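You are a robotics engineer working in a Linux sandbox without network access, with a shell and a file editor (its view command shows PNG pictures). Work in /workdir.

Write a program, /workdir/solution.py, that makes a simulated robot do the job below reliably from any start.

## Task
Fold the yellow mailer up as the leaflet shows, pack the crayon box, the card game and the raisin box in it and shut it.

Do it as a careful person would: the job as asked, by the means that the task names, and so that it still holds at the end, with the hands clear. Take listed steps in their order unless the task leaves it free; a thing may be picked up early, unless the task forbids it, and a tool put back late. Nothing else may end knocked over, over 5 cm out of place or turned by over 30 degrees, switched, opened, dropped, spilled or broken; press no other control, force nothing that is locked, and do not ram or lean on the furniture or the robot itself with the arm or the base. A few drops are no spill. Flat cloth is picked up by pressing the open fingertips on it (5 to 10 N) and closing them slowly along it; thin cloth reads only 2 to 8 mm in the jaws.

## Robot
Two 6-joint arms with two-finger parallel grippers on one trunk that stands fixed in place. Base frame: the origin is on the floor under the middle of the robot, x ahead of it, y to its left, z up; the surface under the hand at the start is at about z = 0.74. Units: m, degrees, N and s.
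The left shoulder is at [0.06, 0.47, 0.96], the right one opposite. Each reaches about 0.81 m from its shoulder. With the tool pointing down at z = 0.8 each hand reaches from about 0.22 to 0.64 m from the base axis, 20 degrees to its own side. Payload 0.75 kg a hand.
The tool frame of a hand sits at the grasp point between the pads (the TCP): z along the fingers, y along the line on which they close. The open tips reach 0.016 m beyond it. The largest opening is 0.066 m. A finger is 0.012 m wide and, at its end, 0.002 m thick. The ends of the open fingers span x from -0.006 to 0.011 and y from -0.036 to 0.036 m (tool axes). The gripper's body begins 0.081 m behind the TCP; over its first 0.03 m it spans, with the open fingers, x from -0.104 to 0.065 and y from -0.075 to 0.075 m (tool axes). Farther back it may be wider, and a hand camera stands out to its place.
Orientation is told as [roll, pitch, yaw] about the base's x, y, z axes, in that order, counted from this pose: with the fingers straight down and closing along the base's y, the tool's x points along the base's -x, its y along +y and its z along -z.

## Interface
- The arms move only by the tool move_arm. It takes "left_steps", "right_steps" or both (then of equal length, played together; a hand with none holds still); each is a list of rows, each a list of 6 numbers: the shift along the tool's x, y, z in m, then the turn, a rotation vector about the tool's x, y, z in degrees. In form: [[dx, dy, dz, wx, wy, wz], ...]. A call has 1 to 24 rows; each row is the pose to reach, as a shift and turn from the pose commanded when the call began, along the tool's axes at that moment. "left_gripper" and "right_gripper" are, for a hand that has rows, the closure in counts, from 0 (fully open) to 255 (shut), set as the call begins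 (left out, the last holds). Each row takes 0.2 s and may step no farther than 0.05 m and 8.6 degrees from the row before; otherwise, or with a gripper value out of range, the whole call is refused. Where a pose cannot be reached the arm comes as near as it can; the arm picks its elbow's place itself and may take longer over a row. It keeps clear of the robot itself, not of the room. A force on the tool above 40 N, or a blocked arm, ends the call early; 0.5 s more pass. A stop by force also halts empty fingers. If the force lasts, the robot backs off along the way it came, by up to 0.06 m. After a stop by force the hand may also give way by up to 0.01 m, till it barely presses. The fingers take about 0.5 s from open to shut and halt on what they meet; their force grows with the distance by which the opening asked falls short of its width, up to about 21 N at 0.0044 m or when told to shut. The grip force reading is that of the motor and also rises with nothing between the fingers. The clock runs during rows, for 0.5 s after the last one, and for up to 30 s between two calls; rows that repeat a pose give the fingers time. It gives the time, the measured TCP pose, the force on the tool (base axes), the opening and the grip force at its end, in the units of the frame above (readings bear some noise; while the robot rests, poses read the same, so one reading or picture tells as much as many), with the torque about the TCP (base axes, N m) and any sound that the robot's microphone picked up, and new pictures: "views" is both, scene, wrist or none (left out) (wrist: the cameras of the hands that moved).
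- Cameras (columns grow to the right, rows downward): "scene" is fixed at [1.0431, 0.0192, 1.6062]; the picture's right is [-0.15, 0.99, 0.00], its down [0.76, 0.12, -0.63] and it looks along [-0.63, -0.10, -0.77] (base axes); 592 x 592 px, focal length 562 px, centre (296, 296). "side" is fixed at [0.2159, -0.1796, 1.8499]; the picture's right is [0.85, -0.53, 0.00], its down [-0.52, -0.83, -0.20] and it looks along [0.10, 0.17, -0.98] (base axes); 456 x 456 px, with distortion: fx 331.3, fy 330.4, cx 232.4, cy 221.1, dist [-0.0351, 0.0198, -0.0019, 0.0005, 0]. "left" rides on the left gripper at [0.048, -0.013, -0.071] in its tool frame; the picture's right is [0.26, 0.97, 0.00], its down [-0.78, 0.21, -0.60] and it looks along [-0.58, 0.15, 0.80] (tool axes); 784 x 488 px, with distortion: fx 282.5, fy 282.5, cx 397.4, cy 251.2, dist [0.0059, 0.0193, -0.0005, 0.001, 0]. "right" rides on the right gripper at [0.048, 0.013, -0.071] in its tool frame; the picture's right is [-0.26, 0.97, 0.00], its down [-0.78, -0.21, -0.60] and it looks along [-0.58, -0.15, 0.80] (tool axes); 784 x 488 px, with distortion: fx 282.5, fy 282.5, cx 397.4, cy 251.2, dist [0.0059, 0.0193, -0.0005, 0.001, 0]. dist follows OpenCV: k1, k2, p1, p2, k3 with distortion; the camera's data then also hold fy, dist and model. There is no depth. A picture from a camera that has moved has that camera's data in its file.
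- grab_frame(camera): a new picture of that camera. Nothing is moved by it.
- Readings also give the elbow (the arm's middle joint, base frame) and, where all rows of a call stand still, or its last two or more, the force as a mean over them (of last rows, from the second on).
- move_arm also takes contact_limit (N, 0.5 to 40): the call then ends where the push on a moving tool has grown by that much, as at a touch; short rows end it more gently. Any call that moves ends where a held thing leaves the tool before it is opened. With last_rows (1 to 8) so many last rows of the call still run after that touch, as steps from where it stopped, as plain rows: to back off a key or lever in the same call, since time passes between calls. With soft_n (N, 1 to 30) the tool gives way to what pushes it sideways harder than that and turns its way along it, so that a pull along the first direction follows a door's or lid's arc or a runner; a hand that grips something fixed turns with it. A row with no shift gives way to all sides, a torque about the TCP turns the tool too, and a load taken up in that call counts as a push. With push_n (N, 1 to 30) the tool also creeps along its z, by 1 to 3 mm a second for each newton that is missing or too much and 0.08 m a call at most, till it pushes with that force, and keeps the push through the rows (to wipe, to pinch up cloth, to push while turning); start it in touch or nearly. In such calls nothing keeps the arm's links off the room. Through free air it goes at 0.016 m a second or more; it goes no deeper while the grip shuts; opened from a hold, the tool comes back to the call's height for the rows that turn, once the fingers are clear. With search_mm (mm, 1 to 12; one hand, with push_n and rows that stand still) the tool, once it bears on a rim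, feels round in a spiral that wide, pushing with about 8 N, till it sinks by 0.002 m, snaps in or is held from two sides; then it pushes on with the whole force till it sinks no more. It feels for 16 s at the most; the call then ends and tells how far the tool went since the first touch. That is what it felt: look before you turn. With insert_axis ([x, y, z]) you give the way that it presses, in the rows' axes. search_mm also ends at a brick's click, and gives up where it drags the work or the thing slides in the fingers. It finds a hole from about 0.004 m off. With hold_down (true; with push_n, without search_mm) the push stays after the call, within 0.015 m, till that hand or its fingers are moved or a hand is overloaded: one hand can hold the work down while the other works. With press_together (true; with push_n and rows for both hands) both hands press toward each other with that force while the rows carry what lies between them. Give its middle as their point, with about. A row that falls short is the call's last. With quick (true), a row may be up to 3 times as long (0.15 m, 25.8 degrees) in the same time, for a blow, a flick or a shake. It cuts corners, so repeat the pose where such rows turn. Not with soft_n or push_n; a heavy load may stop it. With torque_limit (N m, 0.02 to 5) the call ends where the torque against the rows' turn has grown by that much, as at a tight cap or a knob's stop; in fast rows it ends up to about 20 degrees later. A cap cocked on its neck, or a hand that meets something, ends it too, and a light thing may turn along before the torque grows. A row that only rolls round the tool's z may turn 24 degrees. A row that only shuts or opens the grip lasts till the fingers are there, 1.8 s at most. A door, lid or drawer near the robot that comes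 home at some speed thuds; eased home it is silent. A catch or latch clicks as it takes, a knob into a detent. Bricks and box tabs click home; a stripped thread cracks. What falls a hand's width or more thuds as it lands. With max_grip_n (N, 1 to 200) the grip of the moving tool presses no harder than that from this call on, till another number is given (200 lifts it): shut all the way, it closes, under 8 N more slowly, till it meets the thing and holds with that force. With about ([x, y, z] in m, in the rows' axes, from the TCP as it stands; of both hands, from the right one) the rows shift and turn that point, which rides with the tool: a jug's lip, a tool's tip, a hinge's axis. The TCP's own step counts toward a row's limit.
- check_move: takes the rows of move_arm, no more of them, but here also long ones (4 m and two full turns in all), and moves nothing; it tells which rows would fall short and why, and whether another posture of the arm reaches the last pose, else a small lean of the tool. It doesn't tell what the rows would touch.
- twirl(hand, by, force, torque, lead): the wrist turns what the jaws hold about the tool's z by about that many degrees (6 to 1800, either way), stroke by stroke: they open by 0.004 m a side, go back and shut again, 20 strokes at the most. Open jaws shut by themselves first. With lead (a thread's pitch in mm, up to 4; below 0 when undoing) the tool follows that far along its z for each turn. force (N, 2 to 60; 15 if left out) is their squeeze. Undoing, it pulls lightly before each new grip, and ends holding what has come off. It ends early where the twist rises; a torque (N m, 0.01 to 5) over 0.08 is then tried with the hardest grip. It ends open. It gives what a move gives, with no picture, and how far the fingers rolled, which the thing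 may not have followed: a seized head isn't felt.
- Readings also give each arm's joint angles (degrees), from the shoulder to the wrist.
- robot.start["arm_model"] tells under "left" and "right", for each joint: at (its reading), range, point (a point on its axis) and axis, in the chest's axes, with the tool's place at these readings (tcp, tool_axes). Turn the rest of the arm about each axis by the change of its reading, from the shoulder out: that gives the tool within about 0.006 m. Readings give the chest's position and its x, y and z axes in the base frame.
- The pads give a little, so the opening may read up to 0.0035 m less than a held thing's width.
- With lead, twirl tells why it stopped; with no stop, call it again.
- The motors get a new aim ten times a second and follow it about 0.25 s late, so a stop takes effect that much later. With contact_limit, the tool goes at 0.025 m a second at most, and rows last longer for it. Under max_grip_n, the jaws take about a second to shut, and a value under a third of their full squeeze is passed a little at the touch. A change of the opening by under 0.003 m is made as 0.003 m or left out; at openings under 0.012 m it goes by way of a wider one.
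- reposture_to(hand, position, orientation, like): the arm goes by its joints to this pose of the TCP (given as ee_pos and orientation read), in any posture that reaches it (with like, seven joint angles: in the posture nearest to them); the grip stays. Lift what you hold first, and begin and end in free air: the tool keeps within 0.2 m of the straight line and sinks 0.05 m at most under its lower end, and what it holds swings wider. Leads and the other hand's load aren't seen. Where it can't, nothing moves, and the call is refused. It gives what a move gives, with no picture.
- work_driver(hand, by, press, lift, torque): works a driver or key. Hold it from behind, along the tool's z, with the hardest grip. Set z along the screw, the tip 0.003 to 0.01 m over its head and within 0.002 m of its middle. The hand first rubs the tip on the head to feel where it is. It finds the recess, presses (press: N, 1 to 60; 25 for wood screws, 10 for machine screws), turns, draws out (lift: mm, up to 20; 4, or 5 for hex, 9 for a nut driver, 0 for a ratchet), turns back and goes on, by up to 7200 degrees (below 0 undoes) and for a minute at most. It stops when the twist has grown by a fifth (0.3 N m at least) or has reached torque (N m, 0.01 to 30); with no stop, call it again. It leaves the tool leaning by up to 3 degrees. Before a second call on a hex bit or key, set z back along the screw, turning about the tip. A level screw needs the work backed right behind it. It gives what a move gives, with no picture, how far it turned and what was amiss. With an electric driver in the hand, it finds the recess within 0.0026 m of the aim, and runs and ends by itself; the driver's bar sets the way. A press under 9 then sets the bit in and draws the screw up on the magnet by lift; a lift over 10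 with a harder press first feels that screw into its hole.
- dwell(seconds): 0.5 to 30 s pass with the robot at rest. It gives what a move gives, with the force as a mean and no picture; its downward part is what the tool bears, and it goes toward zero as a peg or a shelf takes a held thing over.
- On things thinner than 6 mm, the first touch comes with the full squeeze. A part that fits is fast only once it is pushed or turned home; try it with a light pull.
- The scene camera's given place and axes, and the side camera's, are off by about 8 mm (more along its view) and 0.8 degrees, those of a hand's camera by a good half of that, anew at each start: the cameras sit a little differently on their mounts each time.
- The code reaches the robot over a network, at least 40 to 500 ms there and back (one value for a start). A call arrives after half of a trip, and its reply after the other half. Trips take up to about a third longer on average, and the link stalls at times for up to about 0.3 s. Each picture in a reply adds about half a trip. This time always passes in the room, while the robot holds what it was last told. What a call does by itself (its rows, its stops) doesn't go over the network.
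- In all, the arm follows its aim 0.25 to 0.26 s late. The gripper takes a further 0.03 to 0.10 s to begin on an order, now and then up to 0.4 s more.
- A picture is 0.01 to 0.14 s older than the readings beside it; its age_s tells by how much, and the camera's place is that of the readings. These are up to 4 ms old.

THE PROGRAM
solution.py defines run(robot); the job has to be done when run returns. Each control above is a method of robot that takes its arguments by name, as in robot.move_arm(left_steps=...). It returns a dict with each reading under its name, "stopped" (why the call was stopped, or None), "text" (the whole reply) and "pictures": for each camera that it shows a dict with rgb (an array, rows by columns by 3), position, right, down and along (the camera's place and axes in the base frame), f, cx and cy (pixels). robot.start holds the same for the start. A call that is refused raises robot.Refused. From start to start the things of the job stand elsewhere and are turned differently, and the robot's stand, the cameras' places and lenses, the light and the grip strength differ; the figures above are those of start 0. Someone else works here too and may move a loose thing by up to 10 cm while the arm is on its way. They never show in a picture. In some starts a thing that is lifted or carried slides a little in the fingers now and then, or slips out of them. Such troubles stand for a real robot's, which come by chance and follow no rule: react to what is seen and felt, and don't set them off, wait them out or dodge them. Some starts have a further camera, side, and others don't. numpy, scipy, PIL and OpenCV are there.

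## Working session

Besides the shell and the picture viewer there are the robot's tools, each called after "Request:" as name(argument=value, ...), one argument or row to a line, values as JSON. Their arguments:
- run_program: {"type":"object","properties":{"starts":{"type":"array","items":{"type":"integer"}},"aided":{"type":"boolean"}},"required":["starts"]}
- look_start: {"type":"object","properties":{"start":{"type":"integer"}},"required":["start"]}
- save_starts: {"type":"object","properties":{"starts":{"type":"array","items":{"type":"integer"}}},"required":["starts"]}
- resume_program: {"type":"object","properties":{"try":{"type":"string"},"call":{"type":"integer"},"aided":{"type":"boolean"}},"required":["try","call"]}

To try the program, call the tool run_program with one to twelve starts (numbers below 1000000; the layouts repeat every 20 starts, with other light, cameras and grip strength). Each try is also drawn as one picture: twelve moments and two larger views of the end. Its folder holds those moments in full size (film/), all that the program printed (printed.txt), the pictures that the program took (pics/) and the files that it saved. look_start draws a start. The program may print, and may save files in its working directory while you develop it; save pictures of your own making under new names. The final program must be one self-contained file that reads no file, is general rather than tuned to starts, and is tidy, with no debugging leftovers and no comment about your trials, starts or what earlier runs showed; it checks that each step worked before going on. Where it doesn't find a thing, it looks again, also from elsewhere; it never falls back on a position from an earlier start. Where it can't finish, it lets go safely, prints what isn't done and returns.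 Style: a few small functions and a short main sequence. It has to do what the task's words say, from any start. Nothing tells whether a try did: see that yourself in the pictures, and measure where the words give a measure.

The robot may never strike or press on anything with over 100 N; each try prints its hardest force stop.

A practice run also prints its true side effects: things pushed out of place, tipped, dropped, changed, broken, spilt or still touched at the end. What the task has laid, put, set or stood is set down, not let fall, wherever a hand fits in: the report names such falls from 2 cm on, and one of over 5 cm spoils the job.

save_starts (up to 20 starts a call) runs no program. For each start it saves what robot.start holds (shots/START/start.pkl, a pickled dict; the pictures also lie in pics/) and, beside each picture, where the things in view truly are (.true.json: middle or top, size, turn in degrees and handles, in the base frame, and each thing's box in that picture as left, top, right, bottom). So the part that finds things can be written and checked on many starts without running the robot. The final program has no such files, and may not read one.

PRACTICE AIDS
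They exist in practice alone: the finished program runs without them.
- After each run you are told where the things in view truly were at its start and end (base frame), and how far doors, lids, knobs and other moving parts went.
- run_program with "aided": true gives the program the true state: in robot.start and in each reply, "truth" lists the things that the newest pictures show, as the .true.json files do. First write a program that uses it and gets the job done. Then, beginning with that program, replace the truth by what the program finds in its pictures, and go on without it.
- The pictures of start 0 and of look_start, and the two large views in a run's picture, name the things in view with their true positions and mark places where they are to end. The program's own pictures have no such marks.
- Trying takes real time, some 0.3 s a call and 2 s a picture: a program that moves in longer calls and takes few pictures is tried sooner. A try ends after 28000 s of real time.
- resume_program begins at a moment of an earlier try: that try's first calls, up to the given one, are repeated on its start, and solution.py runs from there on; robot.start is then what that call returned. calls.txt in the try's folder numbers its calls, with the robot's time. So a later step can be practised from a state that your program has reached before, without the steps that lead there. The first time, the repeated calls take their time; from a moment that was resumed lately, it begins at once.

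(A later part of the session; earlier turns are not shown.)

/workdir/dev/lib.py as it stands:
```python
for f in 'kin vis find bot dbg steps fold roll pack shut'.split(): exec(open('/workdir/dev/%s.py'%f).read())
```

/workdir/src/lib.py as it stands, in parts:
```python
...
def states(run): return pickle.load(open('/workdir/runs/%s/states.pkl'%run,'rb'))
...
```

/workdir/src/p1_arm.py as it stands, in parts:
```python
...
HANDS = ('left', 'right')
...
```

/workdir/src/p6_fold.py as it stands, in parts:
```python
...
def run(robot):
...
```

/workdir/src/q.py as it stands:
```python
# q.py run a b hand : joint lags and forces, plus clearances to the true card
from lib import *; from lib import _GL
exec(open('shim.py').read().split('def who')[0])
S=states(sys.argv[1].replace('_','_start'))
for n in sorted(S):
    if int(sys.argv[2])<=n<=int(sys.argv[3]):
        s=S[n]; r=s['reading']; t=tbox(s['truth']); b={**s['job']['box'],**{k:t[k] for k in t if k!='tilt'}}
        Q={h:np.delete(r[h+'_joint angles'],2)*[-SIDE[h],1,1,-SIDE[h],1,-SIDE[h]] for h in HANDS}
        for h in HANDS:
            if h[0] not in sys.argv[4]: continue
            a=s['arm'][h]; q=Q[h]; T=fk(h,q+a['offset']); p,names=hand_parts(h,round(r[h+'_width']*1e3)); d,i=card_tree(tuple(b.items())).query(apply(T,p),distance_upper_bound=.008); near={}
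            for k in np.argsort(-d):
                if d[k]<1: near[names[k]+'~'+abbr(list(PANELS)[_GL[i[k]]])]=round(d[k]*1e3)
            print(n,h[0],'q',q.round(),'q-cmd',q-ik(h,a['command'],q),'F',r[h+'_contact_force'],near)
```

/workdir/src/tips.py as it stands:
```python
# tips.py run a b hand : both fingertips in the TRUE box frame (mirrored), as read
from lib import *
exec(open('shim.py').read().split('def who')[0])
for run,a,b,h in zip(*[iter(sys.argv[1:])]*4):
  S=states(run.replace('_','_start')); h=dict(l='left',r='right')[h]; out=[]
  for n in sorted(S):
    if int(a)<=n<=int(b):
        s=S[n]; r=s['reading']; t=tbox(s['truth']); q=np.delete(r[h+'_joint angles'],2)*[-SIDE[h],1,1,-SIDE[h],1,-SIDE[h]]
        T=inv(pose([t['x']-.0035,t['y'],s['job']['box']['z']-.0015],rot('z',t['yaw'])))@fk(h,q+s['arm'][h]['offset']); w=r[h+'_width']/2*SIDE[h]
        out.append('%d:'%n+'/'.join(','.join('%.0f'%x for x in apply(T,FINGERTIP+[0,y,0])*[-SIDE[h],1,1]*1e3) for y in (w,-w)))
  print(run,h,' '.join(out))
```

```bash
cd /workdir/src && ./tr 085_1 420 456 140; echo; ./tr 085_19 413 442 140; python tips.py 085_1 424 429 r 085_19 417 421 r 085_8 417 425 r; ./tr 085_8 416 428 140
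```

```text
420 look front=80(88) back=86(86) @385,7,-88.5 (390,5,-89)
423 wrap_side:8 l[2,-1,0] r[-1,4,4]
424 wrap_side:10 l[3,0,-1] r[-2,6,7] | LBE=93 RO=38 @386,11,-93 
425 wrap_side:10 l[2,0,-1] r[-5,1,6] | LBE=95 RO=65 @381,13,-96,t1 
426 wrap_side:10 l[2,0,-1] r[3,11,7] | LBE=98 RBE=89 RW=-4 RO=83 @379,14,-97,t2 
427 press_on:4 l[3,0,-1] r[1,1,-2]w64.0 | LBE=99 RW=1 RO=82 RI=12 @377,16,-99,t3 
428 press_on:4 l[10,6,-2] r[13,14,0]w63.4 | LBE=100 RBE=92 RO=90 @387,22,-96,t5 
429 press_on:4 l[13,7,-2] r[32,44,11]w49.5 | LBE=104 RW=-21 RO=86 RT=64 @388,26,-97,t8 
429 MISHAP the fingers are caught ['roll_side', 'wrap_side']
430 withdraw:10 l[4,-3,-4] r[0,4,1] | back=92 LBE=91 LO=11 RW=-6 RT=58 RI=13 @385,11,-93,t1 
431 look:2 r[1,0,-1] | @385,11,-93 
433 look front=84(88) back=92(92) RO=46(86) RT=50(58) RI=21(13) @380,13,-92.7 (385,11,-93)
433 locking the right wall t=1138
435 approach:2 r[0,0,1] | RO=46 
436 wrap_side:8 l[4,-3,-4] r[0,4,0]
437 wrap_side:10 l[1,-5,-5] r[-4,0,3] | LBE=93 RO=59 RT=57 @381,9,-95 
438 wrap_side:10 l[1,-5,-5] r[-2,2,0] | LBE=94 RO=74 RT=33 RI=8 @380,10,-96,t1 
439 wrap_side:10 l[1,-4,-5] r[2,5,1] | LBE=95 RO=89 RT=24 RI=7 @380,12,-96,t2 
440 press_on:4 l[1,-4,-5] r[1,0,-2]w64.0 | RO=86 RT=36 RI=9 @379,12,-97,t1 
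441 press_on:4 l[5,-1,-4] r[0,4,1]w64.4 | LBE=96 RFE=93 RBE=94 RW=-8 RO=90 RT=71 RI=18 @382,18,-97 
442 press_on:4 l[4,0,-4] r[1,0,-1]w50.5 | RO=87 RT=81 RI=23 @381,17,-97 
443 press_on:4 l[4,0,-4] r[-1,1,1]w42.2 | RO=86 RT=87 RI=29 
444 press_on:4 l[4,-1,-4] r[-3,-1,2]w36.6 | RFE=91 RBE=90 RO=87 RT=81 RI=57 @381,16,-97 
445 press_on:4 l[4,-1,-4] r[-4,-2,2]w31.7 | RFE=90 RBE=89 RO=88 RI=74 
446 press_on:4 l[4,-1,-4] r[-3,-2,3]w32.3 | LBE=95 RBE=90 RO=89 RT=88 RI=78 
447 press_on:4 l[0,-5,-4] r[3,-1,-3]w8.3 | LBE=93 RO=90 RT=71 RI=109 @379,10,-96,t1 
448 press_on:4 l[0,-5,-4] r[3,-1,-2]w9.2 | RT=72 RI=108 @379,9,-96,t1 
449 press_on:4 l[0,-6,-4] r[4,-2,-3] | LBE=92 RT=80 RI=100 @378,9,-95 click, click
450 withdraw:9 l[1,-5,-5] r[3,2,0]w34.7 | LBE=93 RI=99 @379,11,-95 
451 withdraw:10 l[1,-5,-5] r[1,1,-3] | back=91 lid=-1 
456 look front=88(88) back=90(91) RO=90(90) RT=81(80) RI=99(99) @374,11,-95.0 (379,11,-95)
456 locking the left wall t=1181
456 squaring the tray t=1181

413 look:2 | back=87 
413 look front=84(88) back=86(87) @384,6,-91.0 (387,5,-91)
416 wrap_side:8 l[-1,0,-1] r[-2,2,2]
417 wrap_side:10 l[-1,0,-2] r[-2,3,7] | back=88 LBE=95 RO=37 @381,11,-95 
418 wrap_side:10 l[-2,0,-2] r[-3,0,5] | LBE=97 RO=62 @377,12,-97,t1 
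419 wrap_side:10 l[-2,0,-2] r[3,7,6] | LBE=99 RBE=89 RW=-3 RO=82 @375,14,-99,t2 
420 press_on:4 l[-2,0,-2] r[2,-1,0]w63.4 | LBE=100 RW=-1 RO=79 @373,15,-100,t3 
421 press_on:4 l[5,5,-2] r[20,21,2]w63.0 | LBE=98 RW=6 RO=88 @387,17,-95,t3 
421 MISHAP the fingers are caught ['roll_side', 'wrap_side']
422 withdraw:10 l[4,3,-3] r[1,0,3] | back=89 lid=-1 LBE=96 RW=-1 RT=64 @383,17,-96 
423 look:2 r[3,-2,-3] | RBE=90 @382,17,-96 
425 look front=89(88) back=88(89) RO=45(88) RT=42(64) RI=32(8) @379,18,-96.7 (382,17,-96)
425 locking the right wall t=1203
426 approach:1 r[1,2,1]w63.7 | @381,17,-97 
427 approach:2 r[-2,2,1] | RO=45 
428 wrap_side:8 l[3,2,-2] r[-2,1,1]
429 wrap_side:10 l[-6,-5,-3] r[-7,-2,6] | LBE=100 RO=66 @365,13,-102,t1 
430 wrap_side:10 l[-6,-5,-3] r[-6,-2,6] | RO=85 
431 wrap_side:10 l[0,0,-3] r[4,10,4] | LBE=104 @371,20,-103,t3 
432 press_on:4 l[0,0,-3] r[3,2,-2]w63.4 | LFE=93 LBE=106 RW=1 RO=84 @368,21,-105,t5 
433 press_on:4 l[13,10,-3] r[16,21,1]w62.7 | LFE=92 LBE=109 RO=85 RT=63 @382,34,-102,t5 
433 MISHAP the fingers are caught ['roll_side', 'wrap_side']
434 withdraw:10 l[4,0,-3] r[0,-1,1] | lid=-0 LBE=101 RW=-2 @372,24,-102 
437 look front=90(88) back=89(89) LBE=89(101) RO=45(85) RT=61(63) RI=40(8) @369,25,-102.1 (372,24,-102)
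437 locking the right wall t=1227
438 withdraw:9 l[-1,0,-2]w27.8 | back=44 LFE=91 LBE=96 @373,22,-101,t12 
439 withdraw:10 l[-5,4,1] | front=85 LO=10 RO=45 @382,19,-98,t44 
442 look front=89(85) back=-9(44) RI=41(8) @415,10,-96.5 (382,19,-98)
442 squaring the tray t=1241
085_1 right 424:150,30,31/154,-33,31 425:128,33,53/148,-27,40 426:108,41,63/139,-10,38 427:107,34,73/147,-7,44 428:97,31,72/134,-11,41 429:106,61,76/146,45,51
085_19 right 417:152,31,31/155,-33,31 418:130,31,53/148,-29,40 419:109,40,63/140,-10,38 420:109,33,74/147,-9,45 421:101,32,73/133,-12,43
085_8 right 417:155,26,30/155,-38,31 418:130,29,54/146,-32,41 419:100,21,63/131,-29,38 420:103,20,75/140,-23,45 421:71,18,73/110,-21,41 422:61,11,66/104,1,42 423:62,9,60/103,11,45 424:64,8,45/100,13,37 425:67,6,29/99,10,26
416 wrap_side:8 l[0,-1,0] r[-2,1,2]
417 wrap_side:10 l[1,1,-1] r[2,6,6] | LBE=93 RO=33 @394,-2,-93 
418 wrap_side:10 l[1,1,-1] r[-4,2,7] | LBE=94 RO=62 @390,0,-96 
419 wrap_side:10 l[1,1,-1] r[-6,-2,6] | LBE=95 RBE=90 RO=90 @389,1,-97 
420 press_on:4 l[0,1,-1] r[-4,-6,0]w64.3 | LBE=96 RO=70 RT=66 RI=16 @387,1,-98 
421 press_on:4 l[0,1,-1] r[-3,-3,1]w64.3 | RO=81 RT=76 RI=20 
422 press_on:4 l[0,1,-1] r[-4,-4,1]w50.3 | LBE=95 RT=82 RI=22 @387,0,-98 
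423 press_on:4 l[0,1,-1] r[-3,-2,4]w43.1 | RO=83 RI=32 @387,0,-97 
424 press_on:4 l[0,0,-1] r[-5,-2,5]w37.0 | RFE=89 RBE=89 RO=88 RT=98 RI=37 
425 press_on:4 l[0,0,-1] r[-8,-3,5]w32.2 | LBE=94 RO=89 RI=54 
426 press_on:4 l[0,0,-2] r[-8,-3,8]w32.6 | RI=63 
427 press_on:4 l[-3,-4,-2] r[0,-1,2]w8.7 | LBE=92 RFE=90 RBE=90 RO=90 RT=72 RI=108 @386,-7,-95,t1 
428 press_on:4 l[-3,-4,-2] r[0,-1,3]w9.7 | RT=73 RI=107 @386,-7,-96,t1 
```

```bash
cd /workdir/src && cat clear.py lib.py | cut -c1-220; python q.py 085_1 425 428 r; python q.py 085_19 419 421 r; for s in 14 18; do grep -E "locking the left|STOP" ../runs/085_start$s/log.txt | cut -c1-100; done
```

```text
from scipy.spatial import cKDTree
def _box(x,y,z,d=10):
    g=np.stack(np.meshgrid(*[np.linspace(a,b,max(2,int((b-a)/d)+1)) for a,b in (x,y,z)]),-1).reshape(-1,3)
    return g[(np.isclose(g,[x[0],y[0],z[0]])|np.isclose(g,[x[1],y[1],z[1]])).any(1)]
import functools
@functools.lru_cache(None)
def hand_parts(h,w):
    w=w/2; f=[]
    for z in np.arange(16,-81,-6):
        a=min(6+.38*(16-z),27); t=min(2+.31*(16-z),24)
        f+=[(x+3*(z>0),s*(w+y),z) for x in np.linspace(-a,a,5) for y in (0,t) for s in (1,-1)]
    f=np.array(f)
    P={'tip':f[f[:,2]>-14],'fing':f[f[:,2]<=-14],'rail':_box((-35,35),(-75,75),(-111,-81)),'d405':_box((-104,-35),(-23,23),(-125,-81)),
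       'cam':_box((32,65),(-13*SIDE[h]-15,-13*SIDE[h]+15),(-95,-64)),'wrist':_box((-35,35),(-35,35),(-235,-111),14)}
    return np.vstack(list(P.values()))/1e3,np.concatenate([[k]*len(v) for k,v in P.items()])
_G=np.argwhere(COVER[::4,::4]>=0)[:,::-1]*4; _GL=COVER[_G[:,1],_G[:,0]]
def abbr(n): return ''.join(w[0] for w in n.replace('_',' ').split()).upper() if ' ' in n else n
@functools.lru_cache(4)
def card_tree(items):
    C=np.zeros((len(_G),3))
    for i,T in enumerate(panel_frames(dict(items))[0].values()): C[_GL==i]=apply(T,np.c_[(_G[_GL==i]-300)/1e3,np.zeros((_GL==i).sum())])
    return cKDTree(C)
def gaps(poses,W,box,free=HANDS,skip=()):
    out={}; P={}
    for h,T in poses.items():
        p,names=hand_parts(h,round(W[h])); P[h]=p=apply(T,p)
        out[h[0]+'~plate']=np.hypot(np.maximum(p[:,0]-.175,0),np.maximum(p[:,2]-.833,0)).min()*1e3
        if h in free:
            d,i=card_tree(tuple(box.items())).query(p,distance_upper_bound=.015); d[np.isin(names,skip)]=np.inf; j=d.argmin()
            if d[j]<1: out['%s.%s~%s'%(h[0],names[j],abbr(list(PANELS)[_GL[i[j]]]))]=d[j]*1e3
    if len(P)==2: out['hands']=cKDTree(P['left']).query(P['right'],distance_upper_bound=.03)[0].min()*1e3
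    return out
def near(h,T,box,w=0,lim=.02,skip=('base',)):
    p,names=hand_parts(h,w); d,i=card_tree(tuple(box.items())).query(apply(T,p),distance_upper_bound=lim); out={}
    for k in np.argsort(-d):
        if d[k]<1 and list(PANELS)[_GL[i[k]]] not in skip: out[names[k]+'~'+abbr(list(PANELS)[_GL[i[k]]])]=round(d[k]*1e3)
    return out
import sys,pickle,glob,time
for f in sorted(glob.glob('/workdir/src/p?_*.py')): exec(compile(open(f).read(),f,'exec'))
exec(open('/workdir/src/clear.py').read()); np.set_printoptions(suppress=True,precision=1,linewidth=170)
def states(run): return pickle.load(open('/workdir/runs/%s/states.pkl'%run,'rb'))
def pictures(run):
    out=[]
    for name in sorted(glob.glob('/workdir/runs/%s/pictures*.pkl'%run)):
        with open(name,'rb') as f:
            while f.peek(1): out.append(pickle.load(f))
    return out
def view(p,errors): return View(p['cam'],dict(p['pic'],rgb=cv2.imdecode(p['pic']['rgb'],1)),p['q'],errors)
def draw(v,box=None,text=''):
    im=v.rgb.astype('u1').copy()
    for n,T in (panel_frames(box)[0].items() if box else ()): cv2.polylines(im,[np.clip(v.project(apply(T,CORNERS[n]))*8,-3e4,3e4).astype('i4')],True,(255,0,255),1,cv2.LINE_AA,3)
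    cv2.putText(im,text,(4,24),0,.8,(0,255,255),2); return im
def mont(ims,cols,k=1.):
    ims=[cv2.resize(i,None,fx=k,fy=k,interpolation=cv2.INTER_AREA) for i in ims]; h=max(i.shape[0] for i in ims); rows=[]
    for r in range(0,len(ims),cols): rows.append(np.hstack([np.pad(i,((0,h-i.shape[0]),(0,0),(0,0))) for i in ims[r:r+cols]]))
    w=max(r.shape[1] for r in rows); cv2.imwrite('/workdir/v/a.png',np.vstack([np.pad(r,((0,0),(0,w-r.shape[1]),(0,0))) for r in rows])[...,::-1])
425 r q [  34.   29.  117.   81.   35. -148.] q-cmd [-0.5  1.8  0.7 -0.5 -0.2  0.3] F [2.1, -0.3, -6.0] {'tip~RT': 3, 'tip~RO': 2}
426 r q [  36.   28.  114.   76.   31. -156.] q-cmd [-2.   0.9  0.5 -0.7 -0.2  1.7] F [-2.8, -9.3, 2.2] {'fing~RW': 7, 'tip~RT': 1, 'tip~RO': 2}
427 r q [  37.   26.  116.   72.   30. -162.] q-cmd [-0.7  1.9  0.2  0.1 -0.4  0.1] F [5.1, 1.4, -5.6] {'fing~RW': 2, 'tip~RI': 6, 'tip~RT': 5}
428 r q [  39.   29.  111.   71.   28. -160.] q-cmd [-2.8  0.2  1.1 -0.6 -0.3  1.3] F [-6.4, -14.1, 5.5] {'fing~RW': 4, 'tip~RI': 6, 'tip~RT': 4}
419 r q [  38.   27.  118.   81.   28. -155.] q-cmd [-1.6  0.8  0.7 -0.1 -0.3  0.8] F [-5.2, -9.6, 3.5] {'fing~RW': 6, 'tip~RT': 1, 'tip~RO': 2}
420 r q [  38.   25.  118.   76.   28. -159.] q-cmd [-0.5  1.8 -0.  -0.8 -0.1  1. ] F [2.8, 1.6, -4.3] {'fing~RW': 4, 'tip~RI': 7, 'tip~RT': 6}
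421 r q [  39.   27.  114.   75.   26. -156.] q-cmd [-3.7  0.1  0.9 -0.8 -0.3  2.4] F [-4.7, -15.9, 6.6] {'fing~RW': 1, 'tip~RI': 7, 'tip~RT': 6}
437 locking the left wall t=1244
448 STOP wrap_side:10<roll_side:12 stopped in row 7 (left hand): the force on the tool passed its li
457 locking the left wall t=1285
659 STOP press_on:4<shut_lid:16 stopped in row 4 (left hand): the held thing left the tool; the comm
459 locking the left wall t=1253
472 STOP press_on:4<wrap_side:13 stopped in row 6 (left hand): the force on the tool passed its limi
480 locking the left wall t=1294
567 STOP set_down:2<deliver:4 stopped in row 7 (right hand): the force on the tool passed its limit 
600 STOP withdraw:10<carry:8 stopped in row 7 (right hand): the held thing left the tool; the comman
```

```bash
cd /workdir/src && ./tr 085_14 437 472 130; python q.py 085_14 446 448 l; ./tr 085_18 459 476 130; python q.py 085_18 469 472 l; python tips.py 085_14 445 448 l 085_18 467 472 l 085_8 457 465 l 085_1 477 484 l
```

```text
437 look front=83(88) back=90(90) RO=90(90) RT=81(80) RI=99(99) @382,-7,-92.9 (384,-7,-93)
437 locking the left wall t=1244
440 hold_side:2 r[0,1,1]
441 hold_side:3 r[0,2,1]w8.4 | RT=81 @384,-8,-93 
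442 bear:1 r[0,0,0] | @384,-7,-93 
443 approach:1 l[-1,1,-1]w63.7 | @384,-8,-93 
445 wrap_side:8 l[-1,2,2] r[0,0,0]
446 wrap_side:10 l[8,8,5] r[1,1,0] | LO=32 @387,-9,-94 
447 wrap_side:10 l[4,10,10] r[1,1,0] | LO=49 LT=67 LI=20 
448 wrap_side:10 l[8,15,21] r[4,3,0] | LO=60 LT=62 LI=21 RT=82 @391,-13,-96 
448 STOP wrap_side:10 stopped in row 7 (left hand): the force on the tool passed its limit at 40 N (the readings are from after th
448 MISHAP stopped in row 7 (left hand): the force on the tool passed its limit at 40 N (the readings are from after the stop); th
449 withdraw:10 l[2,-4,-6] r[1,-1,0] | LO=28 LI=22 @389,-14,-96 
450 withdraw:9 r[-3,1,3]w34.3 | RI=97 
453 renew_command:4 l[0,-1,1]
454 renew_command:4 r[-1,3,5]
457 look front=84(88) back=90(90) LO=28(28) LT=66(62) LI=19(22) @388,-14,-95.4 (389,-14,-96)
457 locking the left wall t=1285
457 squaring the tray t=1285
460 take_front_wall:5 r[-1,0,5]
461 take_front_wall:6 r[0,0,2]
462 pinch:1 r[0,0,2]w2.4 | @389,-14,-95 
463 draw:5 r[-2,1,6] | @402,3,-90,t1 
464 draw:6 r[1,1,2] | @402,0,-89 
465 leave_front_wall:2 r[1,1,1]w30.4
466 leave_front_wall:3 r[0,1,2]
470 look front=80(88) back=90(90) @400,0,-89.3 (402,0,-89)
446 l q [-27.  34. 116. -82.  41. 137.] q-cmd [ 2.4  1.6  1.2  1.1 -0.3  1.3] F [-2.5, 12.9, 0.8] {'tip~LO': 2, 'tip~LT': 3, 'tip~LI': 6}
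447 l q [-31.  30. 115. -77.  37. 143.] q-cmd [ 2.2  1.2  0.7  0.7 -0.1  0.1] F [-1.7, 8.6, 2.9] {'tip~LT': 1, 'tip~LO': 2, 'tip~LI': 0}
459 look front=81(88) back=89(89) RO=90(90) RT=81(81) RI=99(98) @387,-3,-91.1 (389,-3,-91)
459 locking the left wall t=1253
462 hold_side:2 r[0,2,2]
463 hold_side:3 r[1,2,1]w8.3 | RT=82 @389,-4,-91 
464 bear:1 r[0,0,0]
467 wrap_side:8 l[-1,1,1] r[0,0,0]
468 wrap_side:10 l[7,7,5] r[1,1,0] | LO=32 @392,-5,-92 
469 wrap_side:10 l[4,9,10] r[1,1,0] | LO=49 LT=70 LI=17 @392,-5,-93 
470 wrap_side:10 l[10,16,17] r[6,3,0] | LO=53 LT=63 LI=18 @397,-10,-94 
471 press_on:4 l[5,6,2]w63.4 r[4,3,0] | LO=51 LT=68 LI=21 @395,-9,-93 
472 press_on:4 l[18,16,18]w63.8 r[9,5,0] | LO=67 LT=63 RT=83 RI=97 @401,-14,-95 
472 STOP press_on:4 stopped in row 6 (left hand): the force on the tool passed its limit at 42 N (the readings are from after the 
472 MISHAP stopped in row 6 (left hand): the force on the tool passed its limit at 42 N (the readings are from after the stop); th
473 withdraw:10 l[2,-3,0] r[1,-1,0] | @399,-15,-95 
474 withdraw:9 r[-1,0,1]w34.3 | RI=96 
475 withdraw:10 r[-1,3,4] | LO=34 
476 renew_command:4 l[1,-3,1]
469 l q [-31.  29. 116. -79.  36. 147.] q-cmd [ 2.   1.   0.7  0.7 -0.2 -0.2] F [-0.3, 9.5, 3.0] {'tip~LT': 1, 'tip~LI': 1, 'tip~LO': 1}
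470 l q [-34.  28. 113. -74.  32. 155.] q-cmd [ 3.4 -0.8  1.   0.6  0.1 -1.3] F [-8.5, 22.6, 22.9] {'tip~LI': 1, 'tip~LO': 1, 'tip~LT': 3}
471 l q [-35.  27. 114. -70.  32. 161.] q-cmd [ 1.7  1.2 -0.1  0.7 -0.2 -0.3] F [6.3, 1.8, -0.4] {'tip~LI': 1, 'tip~LO': 2, 'tip~LT': 4}
085_14 left 445:177,27,9/177,-37,8 446:160,26,29/158,-38,28 447:137,27,58/145,-35,44
085_18 left 467:177,25,8/177,-39,7 468:159,26,30/157,-38,29 469:136,24,58/144,-38,44 470:122,22,74/141,-34,48 471:114,13,77/143,-35,48
085_8 left 457:178,24,10/177,-40,10 458:161,27,35/158,-37,33 459:136,26,62/144,-36,48 460:95,17,77/117,-37,51 461:100,6,77/130,-42,47 462:73,12,75/105,-34,43 463:63,4,68/104,-14,44 464:65,-0,60/104,-5,46 465:67,-0,47/102,-2,40
085_1 left 477:177,25,10/176,-40,9 478:159,27,35/156,-37,33 479:136,25,62/144,-37,47 480:95,15,75/119,-38,48 481:100,6,78/130,-42,48 482:71,9,74/104,-36,42 483:62,4,68/103,-13,44 484:62,-4,59/103,-8,45
```

```bash
cd /workdir/src && cat > t.py <<'EOF'
import re,glob,subprocess
args=[]
for d in sorted(glob.glob('../runs/08[35]_start*')):
    L=[l for l in open(d+'/trace.txt') if 'wrap_side' in l and 'STOP' not in l and 'MISHAP' not in l and 'approach' not in l]
    n=int(L[1].split()[0]); args+=[d.split('/')[-1].replace('_start','_'),str(n),str(n+5),'r']
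print(subprocess.run(['python','tips.py']+args,capture_output=True,text=True).stdout)
EOF
python t.py | sed -E 's/[0-9]{3}://g'
```

```text
Traceback (most recent call last):
  File "/workdir/src/t.py", line 5, in <module>
    n=int(L[1].split()[0]); args+=[d.split('/')[-1].replace('_start','_'),str(n),str(n+5),'r']
          ~^^^
IndexError: list index out of range
```

```bash
cd /workdir/src && sed -i 's/^    n=int/    if len(L)<2: continue\n    n=int/' t.py && python t.py | sed -E 's/[0-9]{3}://g'
```

```text
083_0 right 156,17,31/156,-46,32 130,18,55/144,-42,42 102,18,63/132,-32,38 103,16,75/140,-27,46 73,14,74/112,-26,42 63,11,67/105,0,43
083_12 right 153,26,30/156,-38,30 131,28,52/149,-32,39 103,28,61/136,-21,36 106,25,75/144,-17,45 75,21,73/115,-17,42 65,16,67/108,7,43
083_13 right 156,27,33/157,-37,33 128,31,57/147,-29,43 102,25,65/133,-25,40 103,20,78/140,-23,48 73,21,75/113,-18,43 65,15,70/108,5,45
083_17 right 158,33,29/161,-31,29 133,33,52/150,-28,39 114,35,61/142,-17,37 110,26,75/147,-18,46 74,19,74/113,-21,42 65,14,66/108,4,42
083_20 right 156,25,31/158,-39,31 130,22,56/145,-38,43 101,16,64/131,-34,39 104,14,77/139,-31,48 73,13,75/111,-27,43 63,10,69/106,-1,45
083_5 right 154,26,31/154,-37,31 126,24,56/142,-36,43 100,20,62/130,-31,37 102,17,76/138,-27,47 69,14,74/107,-26,42 61,11,68/103,0,44
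083_9 right 158,13,28/158,-51,28 134,13,53/147,-47,40 104,13,62/133,-38,36 107,9,76/141,-35,46 76,8,73/113,-33,41 66,4,67/108,-8,42
085_1 right 150,30,31/154,-33,31 128,33,53/148,-27,40 108,41,63/139,-10,38 107,34,73/147,-7,44 97,31,72/134,-11,41 106,61,76/146,45,51
085_10 right 158,24,32/159,-39,31 136,26,54/152,-34,40 110,27,61/140,-23,37 111,22,77/148,-21,47 79,21,74/118,-19,43 72,16,68/114,6,44
085_11 right 159,22,29/159,-41,29 132,24,55/146,-37,42 104,22,62/134,-28,38 107,21,75/144,-22,46 74,19,73/113,-20,41 67,13,65/109,3,41
085_14 right 155,23,31/155,-41,31 131,26,54/147,-35,41 102,20,62/133,-30,37 104,19,76/141,-24,46 73,17,72/112,-22,41 64,12,65/107,2,41
085_15 right 159,30,33/159,-33,33 133,29,56/148,-32,42 106,30,63/136,-20,38 106,25,77/142,-19,47 74,22,75/112,-18,43 64,20,68/107,9,44
085_18 right 155,29,32/156,-35,32 129,30,55/146,-30,42 101,23,63/131,-27,38 105,22,76/141,-21,46 71,20,76/110,-19,43 63,12,68/106,1,43
085_19 right 152,31,31/155,-33,31 130,31,53/148,-29,40 109,40,63/140,-10,38 109,33,74/147,-9,45 101,32,73/133,-12,43 180,-3,128/214,-48,97
085_8 right 155,26,30/155,-38,31 130,29,54/146,-32,41 100,21,63/131,-29,38 103,20,75/140,-23,45 71,18,73/110,-21,41 61,11,66/104,1,42
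```

```bash
cd /workdir/src && ./tr 085_1 612 628 130 | grep -v -E 'take_front|leave'; ./tr 085_1 668 679 130 ; ./tr 085_8 571 581 130;  ./tr 085_10 579 589 130; python tips.py 085_1 618 624 r 085_1 669 675 r 085_8 572 578 r 085_10 580 586 r | sed -E 's#/[-0-9,]+##g'
```

```text
614 pinch:1 l[-1,0,3]w2.3 | @404,-2,-91 
615 bear:1 l[0,-1,0] | @404,-1,-91,t1 cray[404, 33, 752],180.0,t1 card[401, -37, 752],178.0,t1 
616 approach:1 r[-2,1,0]w0.0 | @404,-1,-91 cray[404, 34, 752],180.0,t0 rais[401, -34, 770],-1.0,t0 
619 crease_wing:10 r[0,-2,0]
620 crease_wing:12 l[2,-1,0] r[1,-5,-3] | front=90 lid=7 RW=15 @404,0,-91,t2 cray[403, 34, 754],180.0,t2 card[401, -36, 754],178.0
621 crease_wing:12 l[2,-2,0] r[3,-2,-1] | front=91 RW=32 @404,0,-91,t3 cray[403, 34, 755],180.0,t3 card[400, -36, 755],178.0,t3 ra
622 crease_wing:12 l[1,-2,0] r[7,6,1] | RW=46 @404,0,-91,t4 
623 crease_wing:12 l[2,-3,0] r[13,16,2] | lid=6 RW=31 cray[403, 35, 756],180.0,t4 card[400, -35, 756],178.0,t4 rais[399, -33, 774]
624 crease_wing:12 l[2,-4,0] r[13,16,1] | front=90 tuck=53 RW=40 @403,2,-90,t4 cray[401, 37, 755],-179.0,t4 card[399, -34, 756],17
625 crease_wing:12 l[2,-4,0] r[15,16,1] | tuck=52 RW=41 card[399, -33, 755],179.0,t4 
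626 crease_wing:13 | RW=40 @402,2,-90,t4 cray[400, 37, 755],-179.0,t4 rais[397, -31, 773],0.0,t4 
627 crease_wing:14 l[-1,-10,0] r[3,2,-2] | front=91 lid=5 tuck=48 RW=21 @398,-7,-96,t4 cray[399, 27, 755],175.0,t4 card[391, -43, 
628 crease_wing:15 l[-1,-9,0] r[4,-1,-3] | front=89 lid=2 @398,-7,-96,t1 cray[400, 28, 753],175.0,t1 card[391, -42, 753],173.0,t1 
668 approach:1 r[0,1,0] | cray[397, 24, 752],169.0 card[382, -45, 752],167.0,t0 
670 crease_wing:10 r[-2,1,1]
671 crease_wing:12 l[1,0,0] r[1,-8,-1] | front=90 lid=2 RW=41 
672 crease_wing:12 l[1,0,0] r[0,-6,1] | lid=3 RW=59 card[382, -46, 752],167.0 
673 crease_wing:12 l[1,0,0] r[-3,-4,3] | lid=2 RW=84 
674 crease_wing:12 l[1,0,0] r[-1,-3,4] | front=89 lid=-0 RW=107 
675 crease_wing:12 l[1,-1,0] r[0,1,1] | back=90 lid=-2 RW=133 cray[397, 24, 751],169.0 
676 crease_wing:12 l[1,-1,0] r[2,4,2] | front=88 back=89 lid=-4 RW=160 
677 crease_wing:13 | rais[381, -43, 770],-12.0 
678 crease_wing:14 l[1,-1,0] r[0,0,-1] | lid=-1 RW=96 cray[397, 24, 752],169.0 
679 crease_wing:15 l[1,-1,0] r[-1,-2,0] | card[382, -45, 752],167.0 
573 crease_wing:10 r[-2,-1,0]
574 crease_wing:12 l[2,0,0] r[0,-6,-2] | front=90 lid=8 RW=13 @405,-1,-91,t1 cray[402, 35, 753],178.0,t1 card[399, -35, 753],177.0
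575 crease_wing:12 l[2,0,0] r[4,0,-1] | front=91 RW=26 @405,-1,-91,t2 cray[402, 35, 754],178.0,t2 card[399, -35, 754],177.0,t2 rai
576 crease_wing:12 l[2,-1,0] r[8,9,1] | lid=7 RW=33 @404,-1,-91,t3 card[399, -36, 754],177.0,t3 rais[399, -36, 773],177.0,t3 
577 crease_wing:12 l[2,-1,0] r[12,16,2] | RW=29 @405,-1,-91,t3 cray[401, 35, 754],178.0,t3 card[399, -35, 755],178.0,t3 rais[399, 
578 crease_wing:12 l[2,-2,0] r[14,16,1] | front=90 tuck=54 RW=38 @404,0,-91,t3 cray[401, 36, 754],178.0,t3 card[398, -35, 755],178
579 crease_wing:12 l[2,-2,0] r[17,17,0] | front=89 lid=5 RW=39 card[398, -35, 754],178.0,t3 rais[398, -35, 772],177.0,t3 
580 crease_wing:13 | front=90 @403,1,-91,t2 cray[400, 36, 754],179.0,t2 card[397, -34, 754],178.0,t2 rais[398, -34, 772],178.0,t2 
581 crease_wing:14 l[-1,-11,0] r[2,1,-1] | lid=4 tuck=52 RW=21 @396,-10,-97,t3 cray[397, 26, 754],172.0,t3 card[387, -43, 755],172
581 crease_wing:10 r[-2,0,1]
582 crease_wing:12 l[0,-1,0] r[1,-6,-2] | front=90 lid=8 RW=22 @404,-3,-89,t2 cray[402, 35, 753],2.0,t2 card[403, -38, 754],-178.0
583 crease_wing:12 l[0,-1,0] r[2,-3,-2] | front=91 RW=44 cray[402, 35, 754],2.0,t2 rais[403, -37, 772],2.0,t2 
584 crease_wing:12 l[0,-1,0] r[-1,-1,2] | front=90 lid=4 RW=78 @404,-3,-89,t3 
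585 crease_wing:12 l[0,-1,0] r[-4,-2,3] | front=88 back=90 lid=-1 RW=113 @404,-3,-89 cray[402, 35, 751],2.0,t0 card[404, -38, 752]
586 crease_wing:12 l[0,-1,0] r[-4,0,2] | back=89 lid=-3 RW=138 @404,-2,-88 card[403, -38, 752],-178.0,t0 
587 crease_wing:12 l[0,-1,0] r[0,4,1] | lid=-4 RW=167 
588 crease_wing:13 | @403,-2,-88 
589 crease_wing:14 l[0,-2,0] r[0,-1,-2] | lid=-1 RW=101 cray[402, 35, 752],2.0 
085_1 right 618:195,68,123 619:130,74,122 620:129,34,119 621:120,23,120 622:105,25,125 623:92,38,129 624:76,50,129
085_1 right 669:196,59,123 670:128,69,123 671:128,23,119 672:116,9,120 673:95,6,124 674:76,9,128 675:59,25,127
085_8 right 572:194,72,124 573:126,81,122 574:126,39,119 575:117,30,122 576:104,34,126 577:88,44,130 578:72,57,129
085_10 right 580:206,58,125 581:137,69,124 582:137,30,118 583:125,17,118 584:104,14,124 585:81,16,128 586:64,28,128
```

```bash
cd /workdir/src; for s in 11 18; do ./lg 085_$s | sed -n '/packing/,$p' | cut -c1-130 | head -7; done; ./tr 085_11 480 502 200 | sed -E 's/ (cray|card)\[[^ ]* [^ ]* [^ ]*//g'; ./tr 085_18 556 570 200| sed -E 's/ (cray|card)\[[^ ]* [^ ]* [^ ]*//g'
```

```text
452 packing crayon box -> front=90(89) back=89(90) (387,-8,-93)
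471 packing card game
473   MISHAP card game is not where it was ['pack', 'carry', 'pick_up'] -> front=90(89) back=89(90) (387,-8,-93)
477 packing card game -> front=90(89) back=90(90) (386,-10,-92)
496 packing raisin box -> front=92(90) back=98(91) lid=0(10) (304,107,-105)
510 packing raisin box
510   MISHAP there is no room to grip raisin box ['pack', 'park', 'carry', 'pick_up'] -> front=92(90) back=98(91) lid=0(10) (304,1
521 packing crayon box -> front=87(89) back=89(89) (403,-1,-91)
539 packing card game -> front=87(89) back=89(89) (403,-2,-91)
558 packing raisin box
567 STOP set_down:2<deliver:4 stopped in row 7 (right hand): force on tool passed its limit at 44 N (readings are from after stop)
574   MISHAP stopped in row 7 (right hand): force on tool passed its limit at 44 N (readings are from after stop); commanded pose 
579 packing raisin box
590   MISHAP right hand cannot reach its place ['pack', 'carry', 'deliver', '_hmove'] -> front=91(90) back=100(90) lid=0(17) RT=81
480 pick_up:15 r[0,1,0]
481 pick_up:16 r[-1,0,-1]w53.6 | 
482 pick_up:17 r[0,1,2] | 
483 deliver:2 r[117,31,-6] | 
484 deliver:2 r[1,1,1] | 
485 deliver:3 r[2,0,0] | 
486 set_down:2 r[2,1,3] | @387,-7,-93 
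487 set_down:3 r[1,1,1]w60.6 | @387,-8,-93 
488 set_down:4 r[2,0,0] | @386,-10,-92 
489 deliver:6 r[1,0,-1]
492 look front=90(89) back=90(90) @382,-11,-92.1 (386,-10,-92)
495 look_inside:2 l[0,-1,4]
496 packing the raisin box t=1329
497 pick_up:10 r[1,1,2]w65.6
498 pick_up:10 r[0,1,0]w65.6
499 pick_up:15 r[-1,-1,-1]
500 pick_up:16 r[-1,-2,-2]w43.1 | rais[452, -303, 749],39.0 
501 pick_up:17 r[-2,-1,0] | rais[452, -301, 791],40.0 
502 deliver:2 r[-1,0,0] | front=90 back=91 lid=1 RW=1 @329,-11,-128 rais[356, -223, 796],179.0,t1 
557 look_inside:2 l[0,-2,3]
558 packing the raisin box t=1475
559 pick_up:10 r[1,2,2]w65.5
560 pick_up:10 r[-1,0,1]w65.5
561 pick_up:15 r[1,-1,-1]
562 pick_up:16 r[-1,-1,-2]w43.0 | rais[407, -221, 749],160.0 
563 pick_up:17 r[0,1,0] | rais[409, -222, 791],160.0,t1 
564 deliver:2 r[15,24,-10] | front=90 back=91 RW=3 @367,7,-111 rais[398, -236, 785],-88.0,t14 
565 deliver:2 r[0,1,0] | lid=1 RW=1 @351,9,-126 rais[380, -218, 796],0.0,t1 
566 deliver:3 r[-4,-2,8] | lid=2 LI=98 @377,137,-127 rais[401, -32, 831],0.0,t2 
567 set_down:2 r[-33,-11,51] | back=90 lid=30 LT=84 LI=96 RW=12 RT=95 RI=85 @392,142,-131,t8 rais[395, -1, 819],1.0,t7 
567 STOP set_down:2 stopped in row 7 (right hand): the force on the tool passed its limit at 44 N (the readings are from after the stop); the commanded pose is now the measured one []
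568 withdraw:10 r[2,6,4] | lid=17 RW=2 @391,142,-131 rais[264, -194, 854],1.0,t7 
569 renew_command:4 r[0,2,3] | rais[260, -192, 853],1.0,t7 
570 carry:9 r[-14,-63,21] | rais[349, -211, 808],-122.0,t14 
```

```bash
cd /workdir/src; cat > t.py <<'EOF'
from lib import *
S=states('085_start8')
print([(n,round(S[n]['reading']['left_width']*1e3),S[n]['reading']['left_finger_force']) for n in sorted(S) if n>655])
for r in ('085_start14','085_start1'):
  S=states(r); print([(n,h[0],round(S[n]['reading'][h+'_width']*1e3),S[n]['reading'][h+'_finger_force']) for n in sorted(S) for h in HANDS if S[n]['reading'][h+'_width']>.012 and S[n]['reading'][h+'_finger_force']>2.5])
EOF
python t.py; for s in 10 14 15 1; do grep -E "shut_lid:(17|21)" ../runs/085_start$s/trace.txt | head -4 | sed -E 's/ (cray|card|rais)\[.*//; s/press_on:4<//'; done; cat t_look.py; sed -n '/^def match_sil/,/^def find_leaflet/p' p3_vision.py | head -80
```

```text
[(656, 46, 0.1), (657, 46, 0.0), (658, 46, 0.0), (659, 46, 1.3), (660, 47, 2.2), (661, 46, 1.4), (662, 46, 1.9), (663, 47, 2.9), (664, 47, 3.0), (665, 47, 5.3), (667, 45, 2.5), (668, 46, 4.3), (669, 46, 4.5), (670, 46, 4.2), (671, 48, 10.6)]
[(18, 'l', 50, 5.2), (20, 'l', 50, 5.3), (70, 'l', 62, 7.0), (71, 'l', 62, 5.4), (72, 'l', 62, 5.2), (73, 'l', 61, 4.0), (110, 'r', 62, 6.0), (111, 'r', 62, 5.3), (112, 'r', 61, 3.6), (113, 'r', 61, 3.8), (172, 'r', 62, 5.9), (173, 'r', 62, 6.0), (174, 'r', 62, 5.2), (175, 'r', 61, 3.8), (192, 'r', 61, 3.3), (193, 'r', 61, 5.2), (194, 'r', 61, 4.2), (196, 'r', 61, 2.8), (214, 'l', 61, 3.7), (215, 'l', 62, 3.9), (240, 'r', 31, 2.8), (282, 'r', 62, 6.1), (283, 'r', 62, 6.6), (284, 'r', 62, 6.9), (339, 'l', 61, 5.4), (340, 'l', 62, 5.7), (341, 'l', 62, 5.8), (342, 'l', 61, 4.5), (343, 'l', 60, 2.7), (503, 'l', 50, 5.8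), (505, 'l', 50, 5.3), (506, 'l', 50, 5.0), (521, 'r', 54, 5.0), (524, 'r', 54, 6.4), (525, 'r', 54, 5.4), (540, 'r', 43, 7.7), (543, 'r', 43, 7.7), (544, 'r', 43, 7.9), (654, 'l', 47, 3.9), (656, 'l', 46, 2.9), (657, 'l', 46, 2.7)]
[(51, 'l', 50, 9.0), (53, 'l', 50, 8.7), (69, 'l', 61, 4.7), (70, 'l', 61, 5.6), (71, 'l', 61, 4.5), (72, 'l', 61, 4.2), (109, 'r', 62, 5.9), (110, 'r', 62, 5.4), (111, 'r', 61, 4.5), (112, 'r', 61, 4.0), (171, 'r', 62, 5.9), (172, 'r', 62, 5.3), (173, 'r', 62, 6.0), (174, 'r', 62, 5.4), (191, 'r', 62, 6.2), (192, 'r', 62, 5.7), (193, 'r', 61, 3.7), (211, 'r', 61, 3.0), (212, 'r', 61, 3.6), (213, 'r', 61, 3.6), (215, 'r', 61, 3.4), (233, 'l', 61, 3.0), (234, 'l', 61, 3.3), (235, 'l', 61, 3.1), (259, 'r', 31, 3.4), (301, 'r', 62, 5.7), (302, 'r', 62, 6.4), (303, 'r', 62, 5.0), (345, 'l', 61, 4.8), (346, 'l', 62, 5.6), (347, 'l', 62, 4.9), (348, 'l', 61, 3.5), (508, 'l', 50, 6.3), (510, 'l', 50, 5.9), (511, 'l', 50, 5.8), (526, 'r', 54, 7.2), (528, 'r', 54, 7.7), (535, 'r', 54, 7.7), (538, 'r', 54, 7.2), (539, 'r', 54, 7.9), (566, 'r', 44, 4.6), (570, 'r', 44, 4.7), (571, 'r', 44, 4.5), (758, 'l', 46, 3.2), (759, 'l', 46, 3.9), (761, 'l', 46, 2.9)]
# offline replay of Job.look on saved runs:  t_look.py 075_start16 ... [n=..]
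from lib import *
exec(open('shim.py').read().split('def who')[0])
def looks(run):
    S=states(run); P=pictures(run)
    for n,s in sorted(S.items()):
        if 'before' not in s: continue
        k=len(s['job']['fixed'])
        ps=[p for p in P if n-k<=p['n']<=n]
        yield n,s,ps
def replay(s,ps,expected='same'):
    j=Job.__new__(Job); vars(j).update(s['job']); j.box=dict(s['before'])
    vs=[view(p,j.errors) for p in ps]
    j.views_from=lambda post:vs; j.fixed_views=lambda:[]
    j.look(s['expected'] if expected=='same' else expected); return j
def errs(b,t):
    e={n:b[n]-t[n] for n in CREASES if n in t and 'top' not in n and 'inner' not in n}
    for h in HANDS: e[h+' inner']=b[h+' top']+b[h+' inner']-t[h+' top']-t[h+' inner']
    e['x']=(b['x']-t['x'])*1e3; e['y']=(b['y']-t['y'])*1e3; e['yaw']=wrap(b['yaw']-t['yaw']); return e
if __name__=='__main__':
    for run in sys.argv[1:]:
        bad=0;tot=0;t0=time.time();mine=old=None
        for n,s,ps in looks(run):
            if mine: s['before']={k:mine[k] if old[k]==v else v for k,v in s['before'].items()}
            old=s['job']['box']; e=s['expected'] or {}
            if run<'076' and e.get('back',99)<60: e.update({'lid':0,'left back_ear':88,'right back_ear':88})
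            if run<'076' and list(e)==['front']: e.update({'right front_ear':14})
            j=replay(s,ps); mine=j.box; t=tbox(s['truth']); e=errs(j.box,t); tot+=1
            lim=lambda k:4 if k in('x','y','front','back') else 2 if k=='yaw' else 8
            w={k:v for k,v in e.items() if abs(v)>lim(k)}
            if w: bad+=1; print(run,n,len(ps),'t%s'%t['tilt'],' '.join('%s=%.0f(%.0f)'%(abbr(k),v+(t[k] if k in CREASES else 0),t[k] if k in CREASES else 0) for k,v in w.items()),'| exp',' '.join(abbr(k) for k in s['expected'] or {}),flush=True)
        print(run,bad,'/',tot,'%.1f s each'%((time.time()-t0)/max(tot,1)))
def match_silhouette(views, box, expected):
    """Roughly, the place and the expected creases' angles at which the model covers the yellow."""
    maps, shifts = [view.evidence()[::2, ::2] for view in views], np.arange(-20, 21)
    total = sum((evidence > 0).sum() for evidence in maps) + 1
    choices = {'x': box['x'] + 0.005 * shifts, 'y': box['y'] + 0.005 * shifts,
               'yaw': box['yaw'] + 2 * shifts, **dict.fromkeys(expected, 50 + 4 * shifts)}

    def score(guess):
        corners = [apply(T, CORNERS[name]) for name, T in panel_frames(guess)[0].items()]
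        covered = 0
        for view, evidence in zip(views, maps):
            shape = np.zeros(evidence.shape, 'u1')
            for outline in corners:
                pixels = np.clip(view.project(outline) * 4, -2e4, 2e4).astype('i4')
                cv2.fillPoly(shape, [pixels], 1, shift=3)
            covered += evidence[shape > 0].sum()
        surprise = sum(abs(guess[key] - expected.get(key, box[key])) / np.ptp(values)
                       for key, values in choices.items())
        return covered / total - 0.008 * surprise

    def improved(guess, keys):
        for key in keys * 2:
            guess = max([guess] + [{**guess, key: value} for value in choices[key]], key=score)
        return guess

    return max((improved(guess, list(choices)[::order]) for guess in ({**box, **expected}, box)
                for order in (1, -1)), key=score)


def best_match(cells, pattern):
    """How well a pattern matches a map of the table at best, and at which x and y."""
    score = cv2.filter2D(cells.astype('f4'), -1, pattern / pattern.clip(0).sum(),
                         borderType=cv2.BORDER_CONSTANT)
    return score.max(), *CELLS.reshape(-1, 3)[score.argmax(), :2]


def find_blank(views):
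    """Where the flat blank lies, or None."""
    votes = np.array([sample(view.evidence(), view.project(CELLS)) * view.shows(CELLS)
                      for view in views])
    votes, matches = votes.sum(0) / np.maximum(np.abs(votes).sum(0), 1), []
    for yaw in range(-270, 90, 4):
        shape = panel_at(NEARBY @ rot('z', yaw)) >= 0
        matches.append((*best_match(votes, 2 * shape - grown(shape, 0.02)), yaw))
    score, *place = max(matches)
    return flat_blank(*place) if score > 0.3 else None


def find_leaflet(views):
```

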